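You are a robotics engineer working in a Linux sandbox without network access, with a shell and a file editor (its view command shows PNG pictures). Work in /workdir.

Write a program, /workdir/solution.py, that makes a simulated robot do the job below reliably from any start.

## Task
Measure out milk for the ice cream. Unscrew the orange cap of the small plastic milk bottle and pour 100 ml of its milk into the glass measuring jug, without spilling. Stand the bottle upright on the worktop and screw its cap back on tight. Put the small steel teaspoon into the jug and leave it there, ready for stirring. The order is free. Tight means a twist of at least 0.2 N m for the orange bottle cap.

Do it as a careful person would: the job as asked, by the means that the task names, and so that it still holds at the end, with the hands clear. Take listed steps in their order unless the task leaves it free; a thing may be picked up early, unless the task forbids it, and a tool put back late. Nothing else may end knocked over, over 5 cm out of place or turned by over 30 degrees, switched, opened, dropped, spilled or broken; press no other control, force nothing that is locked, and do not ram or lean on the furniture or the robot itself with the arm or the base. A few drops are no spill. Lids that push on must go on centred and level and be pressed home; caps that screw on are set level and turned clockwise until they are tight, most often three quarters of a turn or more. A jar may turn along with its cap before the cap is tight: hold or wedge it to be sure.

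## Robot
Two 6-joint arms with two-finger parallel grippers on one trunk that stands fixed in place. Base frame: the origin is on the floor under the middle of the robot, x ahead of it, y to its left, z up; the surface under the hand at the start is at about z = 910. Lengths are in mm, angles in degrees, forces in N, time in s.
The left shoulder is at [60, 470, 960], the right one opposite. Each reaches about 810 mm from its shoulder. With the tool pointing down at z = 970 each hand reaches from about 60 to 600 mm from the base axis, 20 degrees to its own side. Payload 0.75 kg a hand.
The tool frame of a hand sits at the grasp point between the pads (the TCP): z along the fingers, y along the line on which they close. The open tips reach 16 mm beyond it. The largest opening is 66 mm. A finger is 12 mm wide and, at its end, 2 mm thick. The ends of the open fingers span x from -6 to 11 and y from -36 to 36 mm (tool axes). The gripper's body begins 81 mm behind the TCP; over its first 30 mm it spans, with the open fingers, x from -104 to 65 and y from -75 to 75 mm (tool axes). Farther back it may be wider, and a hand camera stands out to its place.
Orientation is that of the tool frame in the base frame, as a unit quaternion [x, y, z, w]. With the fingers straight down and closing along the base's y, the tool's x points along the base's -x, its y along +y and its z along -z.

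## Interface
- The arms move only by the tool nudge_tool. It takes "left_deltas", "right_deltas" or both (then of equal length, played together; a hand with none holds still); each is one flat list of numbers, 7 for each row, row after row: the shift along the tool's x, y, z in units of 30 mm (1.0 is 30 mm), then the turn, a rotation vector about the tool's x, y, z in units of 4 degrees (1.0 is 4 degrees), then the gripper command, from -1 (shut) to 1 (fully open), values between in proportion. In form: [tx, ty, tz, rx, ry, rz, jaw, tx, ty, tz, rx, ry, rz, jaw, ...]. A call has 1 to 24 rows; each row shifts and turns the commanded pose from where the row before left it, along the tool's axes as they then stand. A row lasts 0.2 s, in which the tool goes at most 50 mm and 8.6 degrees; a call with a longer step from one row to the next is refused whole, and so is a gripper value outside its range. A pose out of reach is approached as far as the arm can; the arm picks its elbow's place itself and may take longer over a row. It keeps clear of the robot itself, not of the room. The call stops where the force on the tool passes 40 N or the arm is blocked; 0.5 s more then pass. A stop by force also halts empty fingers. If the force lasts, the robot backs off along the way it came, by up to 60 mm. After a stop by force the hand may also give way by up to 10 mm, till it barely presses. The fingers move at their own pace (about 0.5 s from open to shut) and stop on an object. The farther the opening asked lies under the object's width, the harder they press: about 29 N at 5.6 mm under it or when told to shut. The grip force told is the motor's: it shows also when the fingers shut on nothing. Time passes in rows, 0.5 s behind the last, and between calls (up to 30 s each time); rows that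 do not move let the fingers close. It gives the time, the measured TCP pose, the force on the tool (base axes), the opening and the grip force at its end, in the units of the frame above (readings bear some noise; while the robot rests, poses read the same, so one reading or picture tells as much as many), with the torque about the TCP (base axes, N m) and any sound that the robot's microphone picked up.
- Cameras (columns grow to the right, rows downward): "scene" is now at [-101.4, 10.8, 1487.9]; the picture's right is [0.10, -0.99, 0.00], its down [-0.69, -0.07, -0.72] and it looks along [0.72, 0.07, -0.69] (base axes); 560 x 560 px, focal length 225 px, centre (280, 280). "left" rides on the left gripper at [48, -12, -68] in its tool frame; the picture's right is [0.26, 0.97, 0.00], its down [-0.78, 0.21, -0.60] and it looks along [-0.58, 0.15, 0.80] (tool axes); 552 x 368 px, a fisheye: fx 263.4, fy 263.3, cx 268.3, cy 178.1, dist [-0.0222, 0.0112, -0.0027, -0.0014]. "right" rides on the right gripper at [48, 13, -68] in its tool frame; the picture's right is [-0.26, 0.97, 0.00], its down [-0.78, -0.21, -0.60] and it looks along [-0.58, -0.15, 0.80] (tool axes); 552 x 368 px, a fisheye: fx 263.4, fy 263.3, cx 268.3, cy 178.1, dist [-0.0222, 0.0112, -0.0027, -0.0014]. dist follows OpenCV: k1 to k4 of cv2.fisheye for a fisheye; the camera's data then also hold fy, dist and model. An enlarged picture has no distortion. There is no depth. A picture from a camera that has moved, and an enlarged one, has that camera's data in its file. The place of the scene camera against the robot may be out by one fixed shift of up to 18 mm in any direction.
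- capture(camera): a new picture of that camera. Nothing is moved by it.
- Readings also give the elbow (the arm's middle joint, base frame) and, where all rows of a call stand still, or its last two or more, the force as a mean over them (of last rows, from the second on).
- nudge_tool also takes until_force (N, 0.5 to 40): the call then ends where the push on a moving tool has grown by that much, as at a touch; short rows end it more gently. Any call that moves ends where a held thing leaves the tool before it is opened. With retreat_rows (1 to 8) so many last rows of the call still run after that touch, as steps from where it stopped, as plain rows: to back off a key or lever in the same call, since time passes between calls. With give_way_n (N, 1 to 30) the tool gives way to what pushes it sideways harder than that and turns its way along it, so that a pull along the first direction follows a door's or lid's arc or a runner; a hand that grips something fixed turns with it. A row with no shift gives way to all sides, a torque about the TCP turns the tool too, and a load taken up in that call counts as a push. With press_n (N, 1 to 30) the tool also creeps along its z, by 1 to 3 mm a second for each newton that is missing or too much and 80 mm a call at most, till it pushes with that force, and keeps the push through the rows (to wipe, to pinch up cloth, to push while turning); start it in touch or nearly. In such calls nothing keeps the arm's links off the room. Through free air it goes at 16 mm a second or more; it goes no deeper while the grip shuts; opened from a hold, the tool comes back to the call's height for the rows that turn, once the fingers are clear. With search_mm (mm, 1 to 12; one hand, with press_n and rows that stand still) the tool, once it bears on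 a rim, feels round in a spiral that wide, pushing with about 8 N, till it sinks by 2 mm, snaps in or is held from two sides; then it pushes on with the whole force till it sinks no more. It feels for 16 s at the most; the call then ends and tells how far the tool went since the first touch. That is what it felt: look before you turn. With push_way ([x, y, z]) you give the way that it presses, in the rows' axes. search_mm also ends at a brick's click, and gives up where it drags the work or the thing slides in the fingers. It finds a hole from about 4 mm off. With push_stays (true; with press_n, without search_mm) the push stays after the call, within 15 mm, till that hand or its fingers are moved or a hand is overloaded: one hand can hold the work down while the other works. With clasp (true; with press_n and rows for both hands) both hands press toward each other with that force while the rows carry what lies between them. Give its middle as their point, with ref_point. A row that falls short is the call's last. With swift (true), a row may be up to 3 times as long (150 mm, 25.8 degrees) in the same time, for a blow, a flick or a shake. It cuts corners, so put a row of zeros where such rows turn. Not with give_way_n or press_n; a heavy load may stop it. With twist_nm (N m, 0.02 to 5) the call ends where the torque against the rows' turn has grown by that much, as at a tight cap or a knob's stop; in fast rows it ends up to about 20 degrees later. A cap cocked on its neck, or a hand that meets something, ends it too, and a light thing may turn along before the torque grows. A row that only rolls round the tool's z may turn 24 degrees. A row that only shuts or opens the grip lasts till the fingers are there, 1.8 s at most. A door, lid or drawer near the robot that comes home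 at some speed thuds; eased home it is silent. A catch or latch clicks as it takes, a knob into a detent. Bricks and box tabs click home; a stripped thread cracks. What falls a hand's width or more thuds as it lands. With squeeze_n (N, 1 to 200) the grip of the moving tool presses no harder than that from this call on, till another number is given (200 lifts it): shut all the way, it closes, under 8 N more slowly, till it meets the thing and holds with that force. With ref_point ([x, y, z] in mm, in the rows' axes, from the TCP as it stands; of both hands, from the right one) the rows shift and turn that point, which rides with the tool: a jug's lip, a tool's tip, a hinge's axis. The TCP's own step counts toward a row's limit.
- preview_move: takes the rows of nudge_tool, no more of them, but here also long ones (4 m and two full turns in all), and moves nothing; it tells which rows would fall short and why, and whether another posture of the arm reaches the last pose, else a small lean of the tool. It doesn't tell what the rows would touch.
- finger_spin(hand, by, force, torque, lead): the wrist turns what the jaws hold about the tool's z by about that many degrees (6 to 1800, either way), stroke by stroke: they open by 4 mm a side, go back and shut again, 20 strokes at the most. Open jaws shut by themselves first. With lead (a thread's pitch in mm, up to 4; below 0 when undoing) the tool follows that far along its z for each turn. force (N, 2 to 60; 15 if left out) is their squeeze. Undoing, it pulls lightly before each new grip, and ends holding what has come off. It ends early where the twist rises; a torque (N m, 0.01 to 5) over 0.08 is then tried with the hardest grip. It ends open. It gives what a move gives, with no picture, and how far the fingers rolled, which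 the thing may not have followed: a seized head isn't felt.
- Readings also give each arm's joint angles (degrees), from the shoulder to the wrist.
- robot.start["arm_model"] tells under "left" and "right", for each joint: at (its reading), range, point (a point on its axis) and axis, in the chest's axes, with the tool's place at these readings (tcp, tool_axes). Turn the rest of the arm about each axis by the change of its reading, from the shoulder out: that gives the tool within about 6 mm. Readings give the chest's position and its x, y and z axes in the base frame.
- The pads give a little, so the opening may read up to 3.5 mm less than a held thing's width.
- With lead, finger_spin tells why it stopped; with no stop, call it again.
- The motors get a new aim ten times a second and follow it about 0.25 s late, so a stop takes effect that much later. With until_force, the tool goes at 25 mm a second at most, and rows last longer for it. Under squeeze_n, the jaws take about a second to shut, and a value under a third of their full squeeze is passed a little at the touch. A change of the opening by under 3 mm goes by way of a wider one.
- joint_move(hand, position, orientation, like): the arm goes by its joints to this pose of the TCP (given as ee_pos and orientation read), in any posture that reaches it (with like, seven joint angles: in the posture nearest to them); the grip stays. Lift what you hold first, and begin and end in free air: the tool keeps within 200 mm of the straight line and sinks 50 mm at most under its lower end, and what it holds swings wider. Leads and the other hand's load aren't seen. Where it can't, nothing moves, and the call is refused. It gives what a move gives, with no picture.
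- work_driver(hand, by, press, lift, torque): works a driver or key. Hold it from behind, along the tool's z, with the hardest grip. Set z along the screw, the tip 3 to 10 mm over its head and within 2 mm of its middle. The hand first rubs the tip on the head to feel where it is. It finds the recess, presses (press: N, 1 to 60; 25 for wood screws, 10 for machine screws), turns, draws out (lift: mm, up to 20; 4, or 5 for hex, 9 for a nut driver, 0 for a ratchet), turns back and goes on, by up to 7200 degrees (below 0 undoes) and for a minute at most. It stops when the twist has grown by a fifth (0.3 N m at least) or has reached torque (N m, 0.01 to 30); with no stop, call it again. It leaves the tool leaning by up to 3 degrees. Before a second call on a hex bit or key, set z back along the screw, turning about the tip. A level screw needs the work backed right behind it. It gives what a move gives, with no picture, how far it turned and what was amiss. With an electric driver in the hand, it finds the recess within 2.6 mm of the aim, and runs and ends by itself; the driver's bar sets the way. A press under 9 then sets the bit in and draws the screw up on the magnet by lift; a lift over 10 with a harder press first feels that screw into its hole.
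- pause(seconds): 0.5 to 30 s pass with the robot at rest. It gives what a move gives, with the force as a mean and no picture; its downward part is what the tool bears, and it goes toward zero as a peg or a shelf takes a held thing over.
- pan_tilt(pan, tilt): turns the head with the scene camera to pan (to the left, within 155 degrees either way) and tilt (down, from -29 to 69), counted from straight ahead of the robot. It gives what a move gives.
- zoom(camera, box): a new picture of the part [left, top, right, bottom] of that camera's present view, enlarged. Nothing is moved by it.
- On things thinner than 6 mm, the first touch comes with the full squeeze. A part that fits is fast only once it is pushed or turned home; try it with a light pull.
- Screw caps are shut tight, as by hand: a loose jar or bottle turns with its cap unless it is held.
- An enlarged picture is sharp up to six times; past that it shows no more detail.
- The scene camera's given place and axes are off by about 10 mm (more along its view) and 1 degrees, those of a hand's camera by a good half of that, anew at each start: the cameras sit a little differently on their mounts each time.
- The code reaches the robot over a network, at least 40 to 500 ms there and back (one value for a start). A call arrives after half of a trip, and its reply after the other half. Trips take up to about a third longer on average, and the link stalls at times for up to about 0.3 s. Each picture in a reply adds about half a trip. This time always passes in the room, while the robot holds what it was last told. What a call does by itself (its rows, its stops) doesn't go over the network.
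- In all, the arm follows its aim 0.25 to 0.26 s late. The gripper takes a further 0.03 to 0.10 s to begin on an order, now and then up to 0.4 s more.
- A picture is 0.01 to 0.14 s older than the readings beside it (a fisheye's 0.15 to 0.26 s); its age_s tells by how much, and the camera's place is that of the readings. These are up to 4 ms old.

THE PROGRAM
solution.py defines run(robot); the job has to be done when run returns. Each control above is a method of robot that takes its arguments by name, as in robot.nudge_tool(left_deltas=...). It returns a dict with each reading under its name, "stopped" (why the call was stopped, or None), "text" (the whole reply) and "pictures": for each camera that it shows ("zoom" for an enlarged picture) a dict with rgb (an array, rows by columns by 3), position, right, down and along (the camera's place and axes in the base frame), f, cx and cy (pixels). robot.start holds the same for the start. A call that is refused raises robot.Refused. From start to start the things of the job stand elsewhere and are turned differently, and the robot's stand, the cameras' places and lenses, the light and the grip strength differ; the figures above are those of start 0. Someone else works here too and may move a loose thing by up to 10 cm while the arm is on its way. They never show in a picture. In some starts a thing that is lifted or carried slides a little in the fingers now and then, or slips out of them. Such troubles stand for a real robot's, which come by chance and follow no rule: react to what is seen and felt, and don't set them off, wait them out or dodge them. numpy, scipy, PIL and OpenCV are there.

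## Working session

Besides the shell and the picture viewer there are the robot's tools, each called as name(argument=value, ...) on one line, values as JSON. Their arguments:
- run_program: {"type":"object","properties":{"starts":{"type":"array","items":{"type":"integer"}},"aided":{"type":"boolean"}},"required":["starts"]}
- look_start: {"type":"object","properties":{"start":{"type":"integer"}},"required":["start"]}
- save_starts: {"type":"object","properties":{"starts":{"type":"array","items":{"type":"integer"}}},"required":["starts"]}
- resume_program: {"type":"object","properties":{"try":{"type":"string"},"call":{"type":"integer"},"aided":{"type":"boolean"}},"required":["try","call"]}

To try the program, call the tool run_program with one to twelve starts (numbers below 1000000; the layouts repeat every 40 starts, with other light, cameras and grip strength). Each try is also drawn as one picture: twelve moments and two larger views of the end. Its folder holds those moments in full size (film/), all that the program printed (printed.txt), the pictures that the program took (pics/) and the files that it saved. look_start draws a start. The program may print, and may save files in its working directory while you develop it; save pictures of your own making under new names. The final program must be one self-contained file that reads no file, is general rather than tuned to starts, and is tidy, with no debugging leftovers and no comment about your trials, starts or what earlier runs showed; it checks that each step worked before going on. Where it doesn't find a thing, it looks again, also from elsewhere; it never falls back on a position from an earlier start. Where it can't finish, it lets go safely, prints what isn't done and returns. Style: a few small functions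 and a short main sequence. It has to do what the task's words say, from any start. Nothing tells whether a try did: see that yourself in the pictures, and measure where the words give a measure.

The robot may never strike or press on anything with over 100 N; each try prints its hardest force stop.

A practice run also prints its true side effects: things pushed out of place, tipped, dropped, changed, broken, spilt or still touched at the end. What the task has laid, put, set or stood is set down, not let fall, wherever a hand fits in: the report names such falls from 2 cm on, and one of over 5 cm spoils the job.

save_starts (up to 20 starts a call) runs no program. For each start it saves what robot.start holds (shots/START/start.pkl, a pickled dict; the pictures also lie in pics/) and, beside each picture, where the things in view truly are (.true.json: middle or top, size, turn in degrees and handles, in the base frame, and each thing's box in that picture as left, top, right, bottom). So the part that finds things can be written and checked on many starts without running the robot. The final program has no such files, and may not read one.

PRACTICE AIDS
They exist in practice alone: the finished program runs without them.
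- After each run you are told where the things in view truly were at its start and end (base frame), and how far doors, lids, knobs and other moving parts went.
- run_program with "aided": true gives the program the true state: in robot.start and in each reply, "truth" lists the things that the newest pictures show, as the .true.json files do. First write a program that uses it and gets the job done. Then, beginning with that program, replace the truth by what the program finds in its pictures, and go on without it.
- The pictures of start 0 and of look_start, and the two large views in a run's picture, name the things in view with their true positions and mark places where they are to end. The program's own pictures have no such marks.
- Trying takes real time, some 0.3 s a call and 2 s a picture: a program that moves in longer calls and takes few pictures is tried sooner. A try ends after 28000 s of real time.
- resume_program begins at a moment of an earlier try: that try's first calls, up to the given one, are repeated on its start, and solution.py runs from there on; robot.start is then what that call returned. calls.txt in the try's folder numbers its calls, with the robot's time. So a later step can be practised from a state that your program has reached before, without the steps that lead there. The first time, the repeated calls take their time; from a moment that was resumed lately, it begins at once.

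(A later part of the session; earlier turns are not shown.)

```bash
cd /workdir && cat src/a_base.py src/b_view.py src/c_shapes.py
```

```text
"""Put the teaspoon into the jug, pour in 100 ml of milk and close the bottle again.

Lengths are in mm and angles in degrees. Things are found by fitting their outlines to the pictures.
"""
import time
from collections import namedtuple
from contextlib import suppress
from functools import partial
from itertools import chain, product

import cv2
import numpy as np
from scipy import ndimage
from scipy.spatial.transform import Rotation

X, Y, Z = np.eye(3)
WORKTOP = 910


class Failed(Exception):
    """A step that could not be done."""


class Dropped(Exception):
    """A hand has lost what it held, so that it has to be picked up anew."""


MISHAPS = Failed, Dropped


# ---------------------------------------------------------------- geometry

def unit(v):
    return v / np.linalg.norm(v, axis=-1, keepdims=True)


def turn(vector):
    return Rotation.from_rotvec(vector, degrees=True).as_matrix()


def rotvec(matrix):
    return Rotation.from_matrix(matrix).as_rotvec(degrees=True)


def heading(v):
    return np.degrees(np.arctan2(v[1], v[0]))


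def gap(a, b):
    """Horizontal distance."""
    return np.linalg.norm((a - b)[..., :2], axis=-1)


class Pose:
    """A place p with axes R. `@` chains poses or maps points, `+` shifts in the outer frame."""

    def __init__(self, p=(0, 0, 0), R=np.eye(3)):
        self.p, self.R = np.array(p, float), R

    def __matmul__(self, other):
        if isinstance(other, Pose):
            return Pose(self @ other.p, self.R @ other.R)
        return np.asarray(other) @ self.R.T + self.p

    def __add__(self, shift):
        return Pose(self.p + shift, self.R)

    def __sub__(self, shift):
        return Pose(self.p - shift, self.R)

    @property
    def inv(self):
        return Pose(-self.p @ self.R, self.R.T)

    def moved(self, shift=(0, 0, 0), angles=(0, 0, 0)):
        """Shifted and turned along its own axes."""
        return self @ Pose(shift, turn(angles))


def between(start, end, count):
    """Evenly spaced poses on the straight way from one pose to another, the last included."""
    shift, angles = end.p - start.p, rotvec(start.R.T @ end.R)
    return [Pose(start.p + shift * t, start.R @ turn(angles * t)) for t in np.arange(1, count + 1) / count]


def steps(start, end, step, angle):
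    """How many steps of so many mm and degrees lie between two poses."""
    way = start.inv @ end
    return int(max(np.linalg.norm(way.p) / step, np.linalg.norm(rotvec(way.R)) / angle)) + 1


def standing(place, yaw=0):
    return Pose([place[0], place[1], WORKTOP], turn(Z * yaw))


# ---------------------------------------------------------------- pictures

Edge = namedtuple("Edge", "channel least points inward")


class View:
    """A picture with its camera, split into channels that do not depend on the light."""

    def __init__(self, picture, camera=None):
        axes = np.column_stack([picture["right"], picture["down"], picture["along"]])
        self.camera = camera or Pose(picture["position"], Rotation.from_matrix(axes).as_matrix())
        self.rgb, self.f = picture["rgb"], picture["f"]
        self.centre = np.array([picture["cx"], picture["cy"]])
        self.lens = [*picture["dist"][::-1], 1] if picture.get("model") == "fisheye" else None
        r, g, b = np.moveaxis(np.log(cv2.GaussianBlur(self.rgb.astype(np.float32), (0, 0), 0.7) + 8), 2, 0)
        dark, orange, green = (c - np.median(c[r >= np.median(r)]) for c in (-(r + g + b) / 3, r - b, g - r))
        self.channels = {"dark": dark, "bright": -dark, "orange": orange, "green": green, "cap": np.tanh(orange),
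                         "white": -dark / 3 - orange, "label": 0.7 * np.tanh((dark / 2 + green) / 0.7)}

    def project(self, points):
        d = self.camera.inv @ points
        if self.lens is None:
            return self.centre + self.f * d[..., :2] / np.maximum(d[..., 2:], 1)
        angle = np.arctan2(np.linalg.norm(d[..., :2], axis=-1, keepdims=True), d[..., 2:])
        return self.centre + self.f * unit(d[..., :2] + 1e-9) * angle * np.polyval(self.lens, angle ** 2)

    def rays(self, pixels):
        a = (pixels - self.centre) / self.f + 1e-9
        radius = np.linalg.norm(a, axis=-1, keepdims=True)
        angle = np.arctan(radius) if self.lens is None else radius / np.polyval(self.lens, radius ** 2)
        return np.concatenate([unit(a) * np.sin(angle), np.cos(angle)], -1) @ self.camera.R.T

    def sample(self, channel, pixels):
        return ndimage.map_coordinates(self.channels[channel], [pixels[..., 1] - 0.5, pixels[..., 0] - 0.5],
                                       order=1, cval=np.nan)


def across(view, pose, edge, offsets):
    """An edge's pixels, their inward normals, and the channel's values at offsets along those."""
    pixels = view.project(pose @ edge.points)
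    normals = unit(np.gradient(pixels, axis=0) + 1e-9)[:, ::-1] * [1, -1]
    normals *= np.sign(np.sum(normals * (view.project(pose @ (edge.points + edge.inward)) - pixels), 1))[:, None]
    return pixels, normals, view.sample(edge.channel, pixels[:, None] + offsets[:, None] * normals[:, None])


def contrast(view, pose, edges, offset=1.5):
    """How clearly the edges show just there, from -1 to 1."""
    steps = [np.diff(across(view, pose, edge, np.array([-offset, offset]))[2]) / (3 * edge.least) for edge in edges]
    return np.tanh(np.nan_to_num(np.concatenate(steps))).mean()


def sweep(view, shape, poses, offset=1.5):
    """Of some poses the one at which a shape shows most clearly."""
    return max(poses, key=lambda pose: contrast(view, pose, shape(pose.inv @ view.camera.p), offset))


def trace(view, pose, edge, reach):
    """The strongest step near each point of an edge: its pixel, the normal, and whether it is clear."""
    offsets = np.arange(-reach - 2, reach + 2.1, 0.5)
    pixels, normals, values = across(view, pose, edge, offsets)
    steps = np.nan_to_num(ndimage.correlate1d(values, np.array([-1, -1, -1, 0, 1, 1, 1]) / 3, axis=1))
    best = np.argmax((steps * (1 - 0.4 * (offsets / reach) ** 2))[:, 4:-4], 1) + 4
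    a, b, c = (steps[np.arange(len(best)), best + k] for k in (-1, 0, 1))
    offset = offsets[best] + np.clip((c - a) / np.maximum(2 * b - a - c, 1e-6), -2, 2) / 4
    return pixels + offset[:, None] * normals, normals, b > edge.least


def fit(view, shape, guess, spread, reaches=(20, 12, 6, 3, 2, 2), pivot=0):
    """Move a shape from `guess` onto the picture's edges, by about `spread` along and about its axes at height `pivot`.

    Gives its pose and the share of its outline that was seen there.
    """
    def place(u):
        return guess.moved(Z * pivot).moved(*np.reshape(u * spread, (2, 3))).moved(-Z * pivot)

    def miss(u):
        return np.sum((view.project(place(u) @ points) - found) * normals, 1)[clear]

    u = np.zeros(6)
    for reach in reaches:
        edges = shape(place(u).inv @ view.camera.p)
        points = np.concatenate([edge.points for edge in edges])
        found, normals, clear = map(np.concatenate, zip(*(trace(view, place(u), edge, reach) for edge in edges)))
        error = miss(u)
        slope = np.array([miss(u + d) - error for d in np.eye(6) / 100]).T * 100
        step = np.zeros(6)
        for _ in range(8):
            weighted = slope.T / (max(reach / 4, 0.5) ** 2 + (error + slope @ step) ** 2)
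            step = -np.linalg.solve(weighted @ slope + np.eye(6), weighted @ error + u)
        u = u + step
    shown = np.isfinite(view.sample("dark", view.project(place(u) @ points))).sum()
    return place(u), np.sum(np.abs(miss(u)) < 1.2) / max(shown, 0.8 * len(points))


def zoom(robot, camera, view, place, half):
    """An enlarged picture round a place in a camera's present view, `half` pixels to each side."""
    column, row = np.clip(view.project(place), half, np.array(view.rgb.shape[1::-1]) - half).astype(int).tolist()
    box = [column - half, row - half, column + half, row + half]
    return View(robot.zoom(camera=camera, box=box)["pictures"]["zoom"], view.camera)


# ---------------------------------------------------------------- outlines, in each thing's own frame

NECK, CAP_MIDDLE, BOTTLE_TOP, JUG_TOP = 164, 175, 184, 116
FINGER_EDGES = (((14.4, 49.7, -18), (8.2, 37.1, 12), 14, -X),
                ((6, 33, 16.3), (0, 33, 16.3), 6, -Z),
                ((-3.5, 33.4, 12), (-18.6, 37.5, -30), 16, X))
SPOON_PROFILE = np.array([[0, 2.5, 3], [3, 4.4, 3], [18, 4.7, 3], [55, 3.3, 8], [85, 2, 13.5], [93, 2.5, 12],
                          [97, 8, 11.5], [104, 12.6, 11], [115, 14.5, 10.5], [126, 12.8, 10], [135, 8.5, 9.5],
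                          [140, 3.5, 9]])


def arc(eye, r, z, angles):
    """Points round the z axis; angle 0 faces the eye."""
    a = np.radians(angles + heading(eye))
    return np.column_stack(np.broadcast_arrays(r * np.cos(a), r * np.sin(a), z))


def towards_axis(points):
    return -unit(points * [1, 1, 0])


def band(eye, channel, least, r, low, high):
    """The two sides, the near lower edge and the near upper edge of a band round the z axis."""
    graze = np.degrees(np.arccos(min(r / np.hypot(*eye[:2]), 1)))
    sides = [arc(eye, r, np.linspace(low + 3, high - 3, int(high - low) // 4), a) for a in (graze, -graze)]
    front = np.linspace(13 - graze, graze - 13, 15)
    return [Edge(channel, least, side, towards_axis(side)) for side in sides] + [
        Edge(channel, least, arc(eye, r, low, front), Z), Edge(channel, least, arc(eye, r, high, front), -Z)]


def cap_shape(eye):
    edges = band(eye, "cap", 0.2, 20.4, 166, BOTTLE_TOP)
    if eye[2] > BOTTLE_TOP:
        back = arc(eye, 19.9, BOTTLE_TOP, np.linspace(95, 265, 15))
        edges[3] = Edge("cap", 0.2, back, towards_axis(back))
    return edges


def bottle_shape(eye):
    ring = Edge("orange", 0.12, arc(eye, 31.2, 86, np.linspace(-60, 60, 15)), -Z)
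    return band(eye, "label", 0.12, 31.2, 19.5, 81.7) + [ring] + cap_shape(eye)


def held_bottle_shape(eye):
    """The sides of the label, as far as the fingers leave them free, and the orange ring above it."""
    sides = band(eye, "dark", 0.1, 31.2, 19, 60)[:2]
    return sides + [Edge("orange", 0.12, arc(eye, 31.2, z, np.linspace(-60, 60, 25)), inward)
                    for z, inward in ((81.7, Z), (86, -Z))]


def held_cap_shape(eye):
    near, far = arc(eye, 20.4, 166, np.arange(-50, 51, 4)), arc(eye, 19.9, BOTTLE_TOP, np.arange(122, 239, 4))
    return [Edge("cap", 0.12, near, Z), Edge("cap", 0.12, far, towards_axis(far))]


def neck_shape(eye, span=180):
    """The white flange under the thread."""
    outer, inner = (arc(eye, r, NECK, np.linspace(-span, span, 50)) for r in (20.7, 17.7))
    return [Edge("white", 0.02, outer, towards_axis(outer)), Edge("white", 0.02, inner, -towards_axis(inner))]


def half_neck_shape(eye):
    return neck_shape(eye, 72)


def jug_rim(eye, r, z, angles):
    """Like `arc`, with the spout at +x."""
    from_spout = (angles + heading(eye) + 180) % 360 - 180
    return arc(eye, r + 11.7 * np.exp(-(from_spout / 14) ** 2), z, angles)


def jug_bore(z):
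    return 52.5 + 0.157 * z


def jug_shape(eye):
    inner = jug_rim(eye, 71.6, 114.9, np.arange(-180, 180, 6))
    far, near = jug_rim(eye, 75.7, 115.3, np.arange(102, 259, 6)), jug_rim(eye, 75.5, 110.3, np.arange(-78, 79, 6))
    return [Edge("green", 0.04, inner, -towards_axis(inner)), Edge("green", 0.04, far, towards_axis(far)),
            Edge("green", 0.04, near, towards_axis(near)),
            Edge("green", 0.02, arc(eye, 54.7, 2, np.linspace(-55, 55, 25)), Z),
            Edge("green", 0.015, arc(eye, 58.3, 7.4, np.linspace(115, 245, 25)), -Z)]


def spoon_side(sign):
    """The spoon's origin lies under the end of its handle, and +x points to the bowl."""
    x = np.r_[0:92:4, 93:141:2.6]
    return np.column_stack([x, sign * np.interp(x, *SPOON_PROFILE.T[:2]), np.interp(x, *SPOON_PROFILE.T[::2])])


def spoon_shape(eye):
    ends = [np.linspace([x, -2, z], [x, 2, z], 5) for x, _, z in SPOON_PROFILE[[0, -1]]]
    return [Edge("dark", 0.06, spoon_side(sign), -sign * Y) for sign in (1, -1)] + [
        Edge("dark", 0.06, ends[0], X), Edge("dark", 0.06, ends[1], -X)]


def finger_shape(eye):
    return [Edge("dark", 0.3, np.linspace(a, b, count) * [1, sign, 1], inward)
            for a, b, count, inward in FINGER_EDGES for sign in (1, -1)]


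# ---------------------------------------------------------------- finding things

def top_view(view, channel, height, near, within, step=2):
    """A channel redrawn as if seen from straight above, and the place that each of its cells shows."""
    line = np.arange(-within, within + 1, step)
    places = np.stack(np.broadcast_arrays(near[0] + line, near[1] + line[:, None], WORKTOP + height), -1)
    return np.nan_to_num(view.sample(channel, view.project(places)), nan=2).astype(np.float32), places


def matches(image, places, parts, around, yaws, least):
    """Scores and standing poses, best first, at which a top view is high along each part and low around them."""
    middle = around.mean(0) * [1, 1, 0]

    def mean(points, yaw):
        columns, rows = np.int32(np.round((points - middle) @ turn(Z * yaw).T / 2) + 55).T[:2]
        kernel = np.zeros((111, 111), np.float32)
        kernel[rows, columns] = 1
        return cv2.filter2D(image, -1, kernel / kernel.sum(), borderType=cv2.BORDER_REPLICATE)

    scores = np.array([np.min([mean(part, yaw) for part in parts], 0) - 1.5 * mean(around, yaw) for yaw in yaws])
    best = scores.max(0)
    peaks = np.argwhere((best == ndimage.maximum_filter(best, 25)) & (best > least))
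    return [(best[i, j], standing(places[i, j], yaws[scores[:, i, j].argmax()]).moved(-middle))
            for i, j in sorted(peaks, key=lambda at: -best[tuple(at)])[:3]]


def spoon_guesses(view, near, within):
    dark, places = top_view(view, "dark", 8, near, within)
    worktop = cv2.morphologyEx(cv2.medianBlur(dark, 5), cv2.MORPH_OPEN, np.ones((21, 21)))
    spots = np.clip(np.abs(dark - worktop) * 3 - 0.3, 0, 1)
    spots[worktop > 0.9] = 0.5
    bowl = arc(X, 9, 0, np.arange(0, 360, 15)) * [1.6, 1, 0] + X * 116
    around = np.concatenate([spoon_side(sign) * [1.2, 1, 1] + [-14, 14 * sign, 0] for sign in (1, -1)])
    parts = np.linspace(8 * X, 50 * X), np.linspace(50 * X, 92 * X), bowl
    return matches(cv2.GaussianBlur(spots, (0, 0), 0.8), places, parts, around, range(0, 360, 6), 0.4)


def jug_guesses(view, near, within):
    green, places = top_view(view, "green", JUG_TOP - 3, near, within)
    lines = np.clip(cv2.morphologyEx(green, cv2.MORPH_TOPHAT, np.ones((9, 9))) * 5, 0, 1)
    inside, rim, outside = (arc(X, r, 0, np.arange(0, 360, 3)) for r in (63, 73.6, 84))
    for score, guess in matches(cv2.GaussianBlur(lines, (0, 0), 1), places, [rim], np.r_[inside, outside], [0], 0.15):
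        pose = fit(view, jug_shape, guess, (20, 20, 20, 1, 1, 0.01), (20, 12, 6, 3))[0]
        yield score, sweep(view, jug_shape, [pose.moved(angles=Z * yaw) for yaw in range(0, 360, 4)])


def bottle_guesses(view, near, within):
    """Orange blobs, each as far off as a cap of that apparent width would be."""
    orange, green = view.channels["orange"], view.channels["green"]
    blobs, count = ndimage.label(ndimage.binary_closing((orange > 0.75) & (green < -0.38) & (orange + green > 0.15)))
    sizes = np.bincount(blobs.ravel())[1:]
    for index in np.argsort(-sizes)[:min(8, np.sum(sizes > 25))]:
        rays = view.rays(np.argwhere(blobs == index + 1)[:, ::-1] + 0.5)
        middle = unit(rays.max(0) + rays.min(0))
        cap = view.camera.p + middle * 41 / (np.ptp(rays @ unit(np.cross(middle, Z))) + 0.5 / view.f)
        if gap(cap, near) < within:
            for lean in (0 * X, 4 * X, -4 * X, 4 * Y, -4 * Y):
                yield 0.7, Pose(cap, turn(lean)).moved(-Z * CAP_MIDDLE)


Thing = namedtuple("Thing", "name shape guesses spread middle enough")
SPOON = Thing("teaspoon", spoon_shape, spoon_guesses, (10, 8, 4, 0.3, 0.3, 6), (70, 0, 7), 0.55)
JUG = Thing("jug", jug_shape, jug_guesses, (20, 20, 20, 3, 3, 8), (0, 0, 60), 0.42)
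BOTTLE = Thing("bottle", bottle_shape, bottle_guesses, (20, 20, 20, 4, 4, 1), (0, 0, 90), 0.57)


def find(view, thing, near, within):
    """How well a thing shows within that distance of the pose where it is expected (0 to 1), and its pose."""
    best, unmoved = (0, None), [] if thing is SPOON else [(2 * thing.enough - 0.44, near)]
    for score, guess in chain(unmoved, thing.guesses(view, near @ thing.middle, within)):
        pose, share = max((fit(view, thing.shape, guess, thing.spread, reaches)
                           for reaches in ((20, 12, 6, 3, 2, 2), (8, 5, 3, 2))), key=lambda pair: pair[1])
        if (score + share) / 2 > best[0] and abs(pose.p[2] - WORKTOP) < 60 and pose.R[2, 2] > 0.97:
            best = (score + share) / 2, pose
        if best[0] > 0.75:
            break
    return best


class Head:
    """The scene camera. Its tilt and height are corrected by the jug, which stands upright on the worktop."""

    def __init__(self, robot):
        self.robot = robot
        robot.pan_tilt(pan=0, tilt=42)
        self.wide = View(robot.capture(camera="scene")["pictures"]["scene"])
        jug, camera = self.locate(JUG), self.wide.camera
        if jug:
            level = turn(np.degrees(np.cross(jug.R[:, 2], Z)))
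            self.wide.camera = Pose([*camera.p[:2], WORKTOP - (level @ (jug.p - camera.p))[2]], level @ camera.R)

    def zoom(self, place, half=47):
        return zoom(self.robot, "scene", self.wide, place, half)

    def inspect(self, thing, near):
        return find(self.zoom(near @ thing.middle), thing, near, 120)

    def study_jug(self, near):
        """An enlarged picture of the jug, and the jug's pose in it."""
        view = self.zoom(near @ JUG.middle)
        quality, jug = find(view, JUG, near, 120)
        if quality < JUG.enough:
            raise Failed("the jug was not seen")
        return view, jug

    def locate(self, thing, near=None):
        """A thing's pose, or None. It is looked for at `near` first, then all over the worktop."""
        quality, pose = self.inspect(thing, near) if near else (0, None)
        if quality < thing.enough:
            guesses = [guess for tile in np.array([[500, 210, 950], [500, -210, 950]])
                       for guess in thing.guesses(self.zoom(tile, int(self.wide.f * 0.45)), tile, 290)]
            tried = []
            for _, guess in sorted(guesses, key=lambda pair: -pair[0]):
                if quality < 0.7 and len(tried) < 4 and all(gap(guess.p, place) > 30 for place in tried):
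                    tried.append(guess.p)
                    quality, pose = max((quality, pose), self.inspect(thing, guess), key=lambda pair: pair[0])
        return pose if quality >= thing.enough else None

    def grounded(self, pose):
        """A pose with its distance taken from where the line of sight meets the worktop."""
        ray = pose.p - self.wide.camera.p
        return standing(pose.p + ray * (WORKTOP - pose.p[2]) / ray[2], heading(pose.R[:, 0]))
```

```bash
cd /workdir && cat src/d_hand.py src/e_scene.py
```

```text
# ---------------------------------------------------------------- arms

UPPER_ARM, FOREARM, WRIST, BEND = 305.9, 300, 200, 11.31
LOWEST, HIGHEST = np.array([-170, -95, 40, -170, 12, -173]), np.array([170, 66, 170, 170, 124, 173])
FORWARD, EMPTY = turn(Y * 90), 0.6
HAND_BALLS = np.array([[0, 35, -30, 18], [0, -35, -30, 18], [0, 55, -95, 26], [0, -55, -95, 26], [0, 0, -115, 35],
                       [-82, 0, -100, 28], [-45, 0, -115, 22], [48, 0, -85, 25], [0, 0, -160, 35]])


def pointing(azimuth, pitch):
    """Tool axes that point that way and dip by `pitch`, with the hand's camera below."""
    return turn(Z * azimuth) @ turn(Y * pitch) @ FORWARD


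def swung(pose, shift):
    """A tool's pose with the fingertips shifted a little to the side by the wrist, which has the least friction."""
    return Pose(pose.p + shift, turn(np.degrees(np.cross(pose.R[:, 2], shift)) / WRIST) @ pose.R)


def raised(pose, height):
    return pose + Z * max(WORKTOP + height - pose.p[2], 0)


class Arm:
    """The kinematics of one arm. Side is 1 for the right one and -1 for the left."""

    def __init__(self, side):
        self.side, self.shoulder = side, np.array([60, -470 * side, 960])

    def elbow(self, q):
        return self.shoulder + turn(Z * self.side * q[0]) @ turn(Y * (q[1] + BEND)) @ Z * UPPER_ARM

    def tool(self, q):
        forearm = turn(Z * self.side * q[0]) @ turn(Y * (q[1] + q[2] - 90))
        axes = forearm @ turn(X * self.side * q[3]) @ turn(Y * q[4]) @ turn(X * self.side * q[5]) @ FORWARD
        return Pose(self.elbow(q) + forearm[:, 0] * FOREARM + axes[:, 2] * WRIST, axes)

    def stretch(self, pose):
        """How far out from the shoulder the wrist is."""
        return gap(pose @ (-Z * WRIST), self.shoulder)

    def joints(self, pose):
        wrist = pose @ (-Z * WRIST) - self.shoulder
        reach = np.linalg.norm(wrist)
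        upper, lower = (np.degrees(np.arccos(np.clip((a * a + reach ** 2 - b * b) / (2 * a * reach), -1, 1)))
                        for a, b in ((UPPER_ARM, FOREARM), (FOREARM, UPPER_ARM)))
        rise = np.degrees(np.arcsin(wrist[2] / reach))
        lean, dip = 90 - rise - upper - BEND, lower - rise
        m = (turn(Z * heading(wrist)) @ turn(Y * dip)).T @ pose.R @ FORWARD.T
        roll, bend, spin = np.degrees([np.arctan2(m[1, 0], -m[2, 0]), np.arccos(np.clip(m[0, 0], -1, 1)),
                                       np.arctan2(m[0, 1], m[0, 2])])
        return np.array([self.side * heading(wrist), lean, dip + 90 - lean, self.side * roll, bend, self.side * spin])

    def room(self, pose, tubes=()):
        """The least margin of a pose: in mm to the worktop and to upright tubes, and 2 for each degree of a joint."""
        q = self.joints(pose)
        balls = np.r_[pose @ HAND_BALLS[:, :3], np.linspace(pose @ (-Z * WRIST), self.elbow(q), 7)]
        radii = np.r_[HAND_BALLS[:, 3], [40] * 7]
        margins = [2 * (q - LOWEST), 2 * (HIGHEST - q), balls[:, 2] - radii - WORKTOP]
        for foot, radius, wall, height in tubes:
            outside = np.maximum([np.abs(gap(balls, foot) - radius) - wall, balls[:, 2] - WORKTOP - height], 0)
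            margins.append(np.hypot(*outside) - radii)
        return min(margin.min() for margin in margins)


class Hand(Arm):
    """An arm with its gripper and camera. It learns two errors of its soft joints as it goes:

    `lag`, by how much each joint stays behind its command (a bias, and a part that depends on the way it turns),
    and `slack`, by how much each joint truly differs from its reading. `seat` is a held thing's pose in the tool frame,
    and `rest` the tool's pose in which a lifted thing can be set down.
    """

    def __init__(self, robot, name):
        super().__init__(1 if name == "right" else -1)
        self.robot, self.name, self.jaw, self.laden = robot, name, 1, False
        self.lag = np.array([[0.05, 0.15], [-0.9, 1.1], [-0.1, 0.45], [0, 0.25], [0, 0.25], [0.05, 0.2]])
        self.lag_doubt = np.array([np.diag(sigma) ** 2 for sigma in [(0.1, 0.05), (0.4, 0.4)] + [(0.2, 0.07)] * 4])
        self.slack, self.landmark = np.zeros(6), np.zeros(2)
        self.slack_doubt = np.diag([1.5, 1.5, 1.5, 2.5, 2.5, 2.5, 500, 500]) ** 2
        self.read(robot.start)
        self.settle()
        self.last_look, self.sighting, self.seat, self.rest = self.q, None, None, None
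        self.mount = self.find_mount(robot.start["pictures"][name])

    def find_mount(self, picture):
        """The camera's pose in the tool frame, corrected by the look of the open fingers."""
        given = self.pose.inv @ View(picture).camera
        fingers, share = fit(View(picture, given), finger_shape, Pose(), [5] * 3 + [0.4] * 3, (40, 20, 10, 5, 3))
        return fingers.inv @ given if share > 0.5 else given

    @property
    def pose(self):
        return self.tool(self.q + self.slack)

    @property
    def goal(self):
        return self.tool(self.aim + self.slack)

    def angles(self, pose):
        """The joint readings for a pose, which is drawn in towards the shoulder as far as the arm needs."""
        while (self.joints(pose) - self.slack)[2] < LOWEST[2] - 3:
            pose = pose + 2 * unit((self.shoulder - pose @ (-Z * WRIST)) * [1, 1, 0.2])
        return np.clip(self.joints(pose) - self.slack, LOWEST - 3, HIGHEST + 0.5)

    def read(self, reply):
        axes = Rotation.from_quat(reply[self.name + "_orientation"]).as_matrix()
        self.q = self.joints(Pose(reply[self.name + "_ee_pos"], axes))
        self.width, self.moment = reply[self.name + "_width"], np.array(reply[self.name + "_moment"])

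    def settle(self):
        """Take the present readings as what was commanded, as they are after a stop."""
        self.aim, self.command, self.lead = self.q, self.tool(self.q), np.zeros(6)

    def load_changed(self):
        self.lag_doubt[:, 0, 0] += np.array([0.2, 0.4, 0.5, 0.5, 0.7, 0.3]) ** 2

    def strain(self, q):
        """A factor on each joint's lag. That of the shoulder grows with the weight it bears."""
        return np.array([1, max(self.stretch(self.tool(q)) - 110 + 200 * self.laden, 130) / 340, 1, 1, 1, 1])

    def ahead(self, q):
        """The pose to command so that the joints come to q."""
        return self.tool(np.clip(q + self.lead * self.strain(q), LOWEST - 5, HIGHEST + 1.5))

    def send(self, poses, **options):
        """Command these poses, one after the other. Gives the reason if the robot stopped on the way."""
        rows = []
        for pose in poses:
            for command in between(self.command, pose, steps(self.command, pose, 45, 8)):
                step, self.command = self.command.inv @ command, command
                rows.append([*(step.p / 30), *(rotvec(step.R) / 4), self.jaw])
        for first in range(0, len(rows), 24):
            deltas = np.ravel(rows[first:first + 24]).astype(float).tolist()
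            reply = self.robot.nudge_tool(**{self.name + "_deltas": deltas}, **options)
            self.read(reply)
            if reply["stopped"]:
                self.settle()
                self.load_changed()
                break
        if self.seat and self.width < EMPTY:
            self.seat, self.laden = None, False
            raise Dropped(f"the {self.name} hand lost its hold")
        return reply["stopped"]

    def follow(self, path, free=True, **options):
        """Go through joint angles, leading each joint by its lag. In free air, learn from what is left over."""
        start, way, poses = self.q, np.zeros(6), []
        last = self.q if path[0] is self.aim else self.aim
        for q in path:
            turning = np.abs(q - last) > 0.12
            way, last = np.where(turning, np.sign(q - last), way), np.where(turning, q, last)
            self.lead = np.where(turning, self.lag[:, 0] + way * self.lag[:, 1], self.lead)
            poses.append(self.ahead(q))
        stopped = self.send(poses, **options)
        if stopped:
            return stopped
        self.aim, far = path[-1], np.linalg.norm(self.q - start) / 60
        driven = np.maximum(way * (self.q - start), way * (self.aim - self.q)) > 0.08
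        for j in np.flatnonzero(driven & free):
            doubt = self.lag_doubt[j] + np.diag([0.04 + 0.3 * far, 0.02 + (0.2 if j == 1 else 0.04) * far]) ** 2
            h = np.array([1, way[j]]) * self.strain(self.q)[j]
            gain = doubt @ h / (h @ doubt @ h + (0.15 if j < 3 else 0.3) ** 2)
            self.lag[j] += gain * np.clip(self.aim[j] - self.q[j], -2, 2)
            self.lag_doubt[j] = doubt - np.outer(gain, h @ doubt)
        return None

    def move(self, pose, step=22, angle=5, tries=1, **options):
        """Go in a straight line, by so many mm and degrees a row. Further tries take out what is left."""
        path = [self.angles(each) for each in between(self.goal, pose, steps(self.goal, pose, step, angle))]
        stopped = self.follow(path, **options)
        for _ in range(tries - 1):
            if not stopped and np.linalg.norm(self.pose.p - pose.p) > 0.8:
                stopped = self.follow([self.aim], **options)
        return stopped

    def travel(self, pose, height=250):
        """Rise to that height over the worktop, go over to a pose by the joints, and come down on it."""
        if self.goal.p[2] < WORKTOP + height - 20:
            self.go(raised(self.goal, height))
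        path = [self.aim]
        for q in np.linspace(self.aim, self.angles(raised(pose, height)), 150):
            if steps(self.tool(path[-1]), self.tool(q), 26, 6) > 1:
                path.append(q)
        if self.follow(path[1:] + [q]):
            raise Failed(f"the {self.name} hand was stopped on its way")
        if pose.p[2] < WORKTOP + height:
            self.go(pose)

    def go(self, pose, **options):
        """Like `move`, where nothing may be in the way."""
        if self.move(pose, **options):
            raise Failed(f"the {self.name} hand was stopped on its way")

    def touch_down(self, pose, above, below):
        """Sink past a pose until something bears the hand, and stay there, barely pressing. Tells if it touched."""
        self.move(pose + Z * above, step=10)
        offset = np.clip(self.pose.p[2] - self.goal.p[2], -3, 3)
        for height in np.arange(above - 5, -below - 8, -5):
            before = self.pose.p[2]
            stopped = self.move(pose + Z * height, free=False)
            if stopped or self.pose.p[2] > max(self.goal.p[2] + offset + 5.5, before - 1.5):
                self.aim, self.laden, self.rest = self.q, False, None
                self.send([self.ahead(self.q)])
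                self.load_changed()
                return True
        return False

    def grip(self, jaw):
        self.jaw, self.seat, self.laden, self.rest = jaw, None, False, None
        self.send([self.command] * 3)
        return self.width

    def release(self):
        """Open the fingers and draw them straight back."""
        self.grip(1)
        self.aim = self.q
        self.move(self.goal.moved(-Z * 36), step=4)
        self.move(self.goal.moved(-Z * (20 if self.goal.R[2, 2] < -0.7 else 120)))

    def look(self):
        """A picture from the hand, taken after the camera's delay has passed."""
        time.sleep(0.3)
        return View(self.robot.capture(camera=self.name)["pictures"][self.name], self.pose @ self.mount)

    def locate(self, thing, near, fresh=False):
        """Where an upright thing is, as this hand sees it, or None. `fresh` if it last looked at another."""
        quality, pose = find(self.look(), thing, near, 170)
        if quality < thing.enough:
            return None
        seen = self.pose.inv @ pose
        self.learn(seen, fresh)
        pose = self.pose @ seen
        return standing(pose @ thing.middle, heading(pose.R[:, 0]))

    def learn(self, seen, fresh):
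        """Kalman update of the slack from a thing, seen in the tool frame, that stands upright on the worktop."""
        def error(state):
            thing = self.tool(self.q + state[:6]) @ seen
            return np.r_[thing @ (Z * 120) - [*state[6:], WORKTOP + 120], np.degrees(axes @ thing.R[:, 2])]

        place = (self.pose @ seen).p
        along = unit((place - (self.pose @ self.mount).p) * [1, 1, 0])
        axes = np.array([along, np.cross(Z, along)])
        doubt = self.slack_doubt
        doubt[:6, :6] += np.eye(6) * (0.02 + (np.linalg.norm(self.q - self.last_look) / 150) ** 2)
        if fresh or np.linalg.norm(place[:2] - self.landmark) > 25:
            doubt[6:], doubt[:, 6:], self.landmark = 0, 0, place[:2]
            doubt[6:, 6:] = np.eye(2) * 500 ** 2
        state = np.r_[self.slack, self.landmark]
        slope = np.array([error(state + d) - error(state) for d in np.eye(8) / 100]).T * 100
        gain = doubt @ slope.T @ np.linalg.inv(slope @ doubt @ slope.T + np.diag([2, 2, 2, 2, 0.4]) ** 2)
        state -= gain @ error(state)
        self.slack, self.landmark, self.last_look = state[:6], state[6:], self.q
        self.slack_doubt = doubt - gain @ slope @ doubt

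    def own(self, pose):
        """A pose that the head gave, shifted to where this hand finds it."""
        if self.sighting is None:
            return pose
        q, seen, by_head = self.sighting
        return pose + (self.tool(q + self.slack) @ seen - by_head) * [1, 1, 0]

    def park(self):
        self.jaw = -1 if self.seat else 1
        self.travel(Pose([300, -470 * self.side, WORKTOP + 250], pointing(0, 90)))


# ---------------------------------------------------------------- the scene

def best_of(options, rooms, wanted=10):
    """Of (cost, option) pairs the cheapest with the wanted room, else the one with most: its room and itself."""
    best = -np.inf, None
    for _, option in sorted(options, key=lambda pair: pair[0]):
        room = min(rooms(option))
        if room > best[0] + 1:
            best = room, option
        if room >= wanted:
            break
    return best


class Scene:
    """The head, the hands, where the things were last seen, how far the bottle was tipped, and the ml poured."""

    def __init__(self, robot):
        self.robot, self.places, self.tilt, self.volume = robot, {}, 61, 0
        self.hands = [Hand(robot, "left"), Hand(robot, "right")]
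        self.clear()
        self.head = Head(robot)

    def clear(self):
        """Open and park the hands that hold nothing."""
        for hand in self.hands:
            if abs(hand.pose.p[1]) < 440 and not hand.seat:
                hand.park()

    def let_go(self):
        """Set down what the hands still hold, the bottle last, and park them."""
        for hand in sorted(self.hands, key=lambda hand: hand.width):
            if hand.seat and hand.rest:
                for pose in (hand.goal, hand.rest):
                    hand.move(raised(pose, 210), step=14, angle=4)
                hand.touch_down(hand.rest, 40, 30)
            if hand.jaw < 1:
                hand.release()
        self.clear()

    def look_for(self, thing, again=True):
        """Where a thing stands now. If it does not show, look again with the empty hands out of the way."""
        pose = self.head.locate(thing, self.places.get(thing))
        if not pose and again:
            self.clear()
            pose = self.head.locate(thing)
            if not pose:
                raise Failed(f"the {thing.name} was not found")
        if pose:
            self.places[thing] = self.head.grounded(pose)
        return self.places[thing]

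    def tubes(self, hand, bottle=True):
        """What a hand keeps clear of, each as (foot, radius, half the wall's thickness, height)."""
        parts = (0, 72, 4, JUG_TOP), (76, 0, 12, JUG_TOP), (-95, 0, 12, 106), (-114, 0, 12, 106)
        tubes = [(hand.own(self.places[JUG]) @ (X * x), *size) for x, *size in parts]
        return tubes + [(hand.own(self.places[BOTTLE]).p, 0, 32, BOTTLE_TOP)] * bottle

    def compare(self, hand, thing):
        """A thing as a hand sees it, or None. The head looks too, so that the hand can use what the head sees."""
        seen = hand.locate(thing, hand.own(self.places[thing]), fresh=True)
        if seen and not hand.sighting:
            by_head = self.look_for(thing, again=False)
            if gap(seen.p, by_head.p) < 70:
                hand.sighting = hand.q, hand.pose.inv @ seen.p, by_head.p
        return seen

    def sight(self, hand):
        """Take a hand to where it sees the jug, unless it has been compared with the head before."""
        for swing in (0, 25, -25):
            if not hand.sighting:
                jug = self.places[JUG].p
                azimuth = heading(jug - hand.shoulder) + swing
                hand.travel(Pose(jug + turn(Z * azimuth) @ [-190, 0, 250], pointing(azimuth, 60)))
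                self.compare(hand, JUG)
        if not hand.sighting:
            raise Failed(f"the {hand.name} hand did not see the jug")


def retry(step, *arguments, after=Failed):
    """Do a step, and begin it anew up to three times where it fails."""
    for _ in range(3):
        try:
            return step(*arguments)
        except after as reason:
            print(f"Trying again, as {reason}.")
    return step(*arguments)
```

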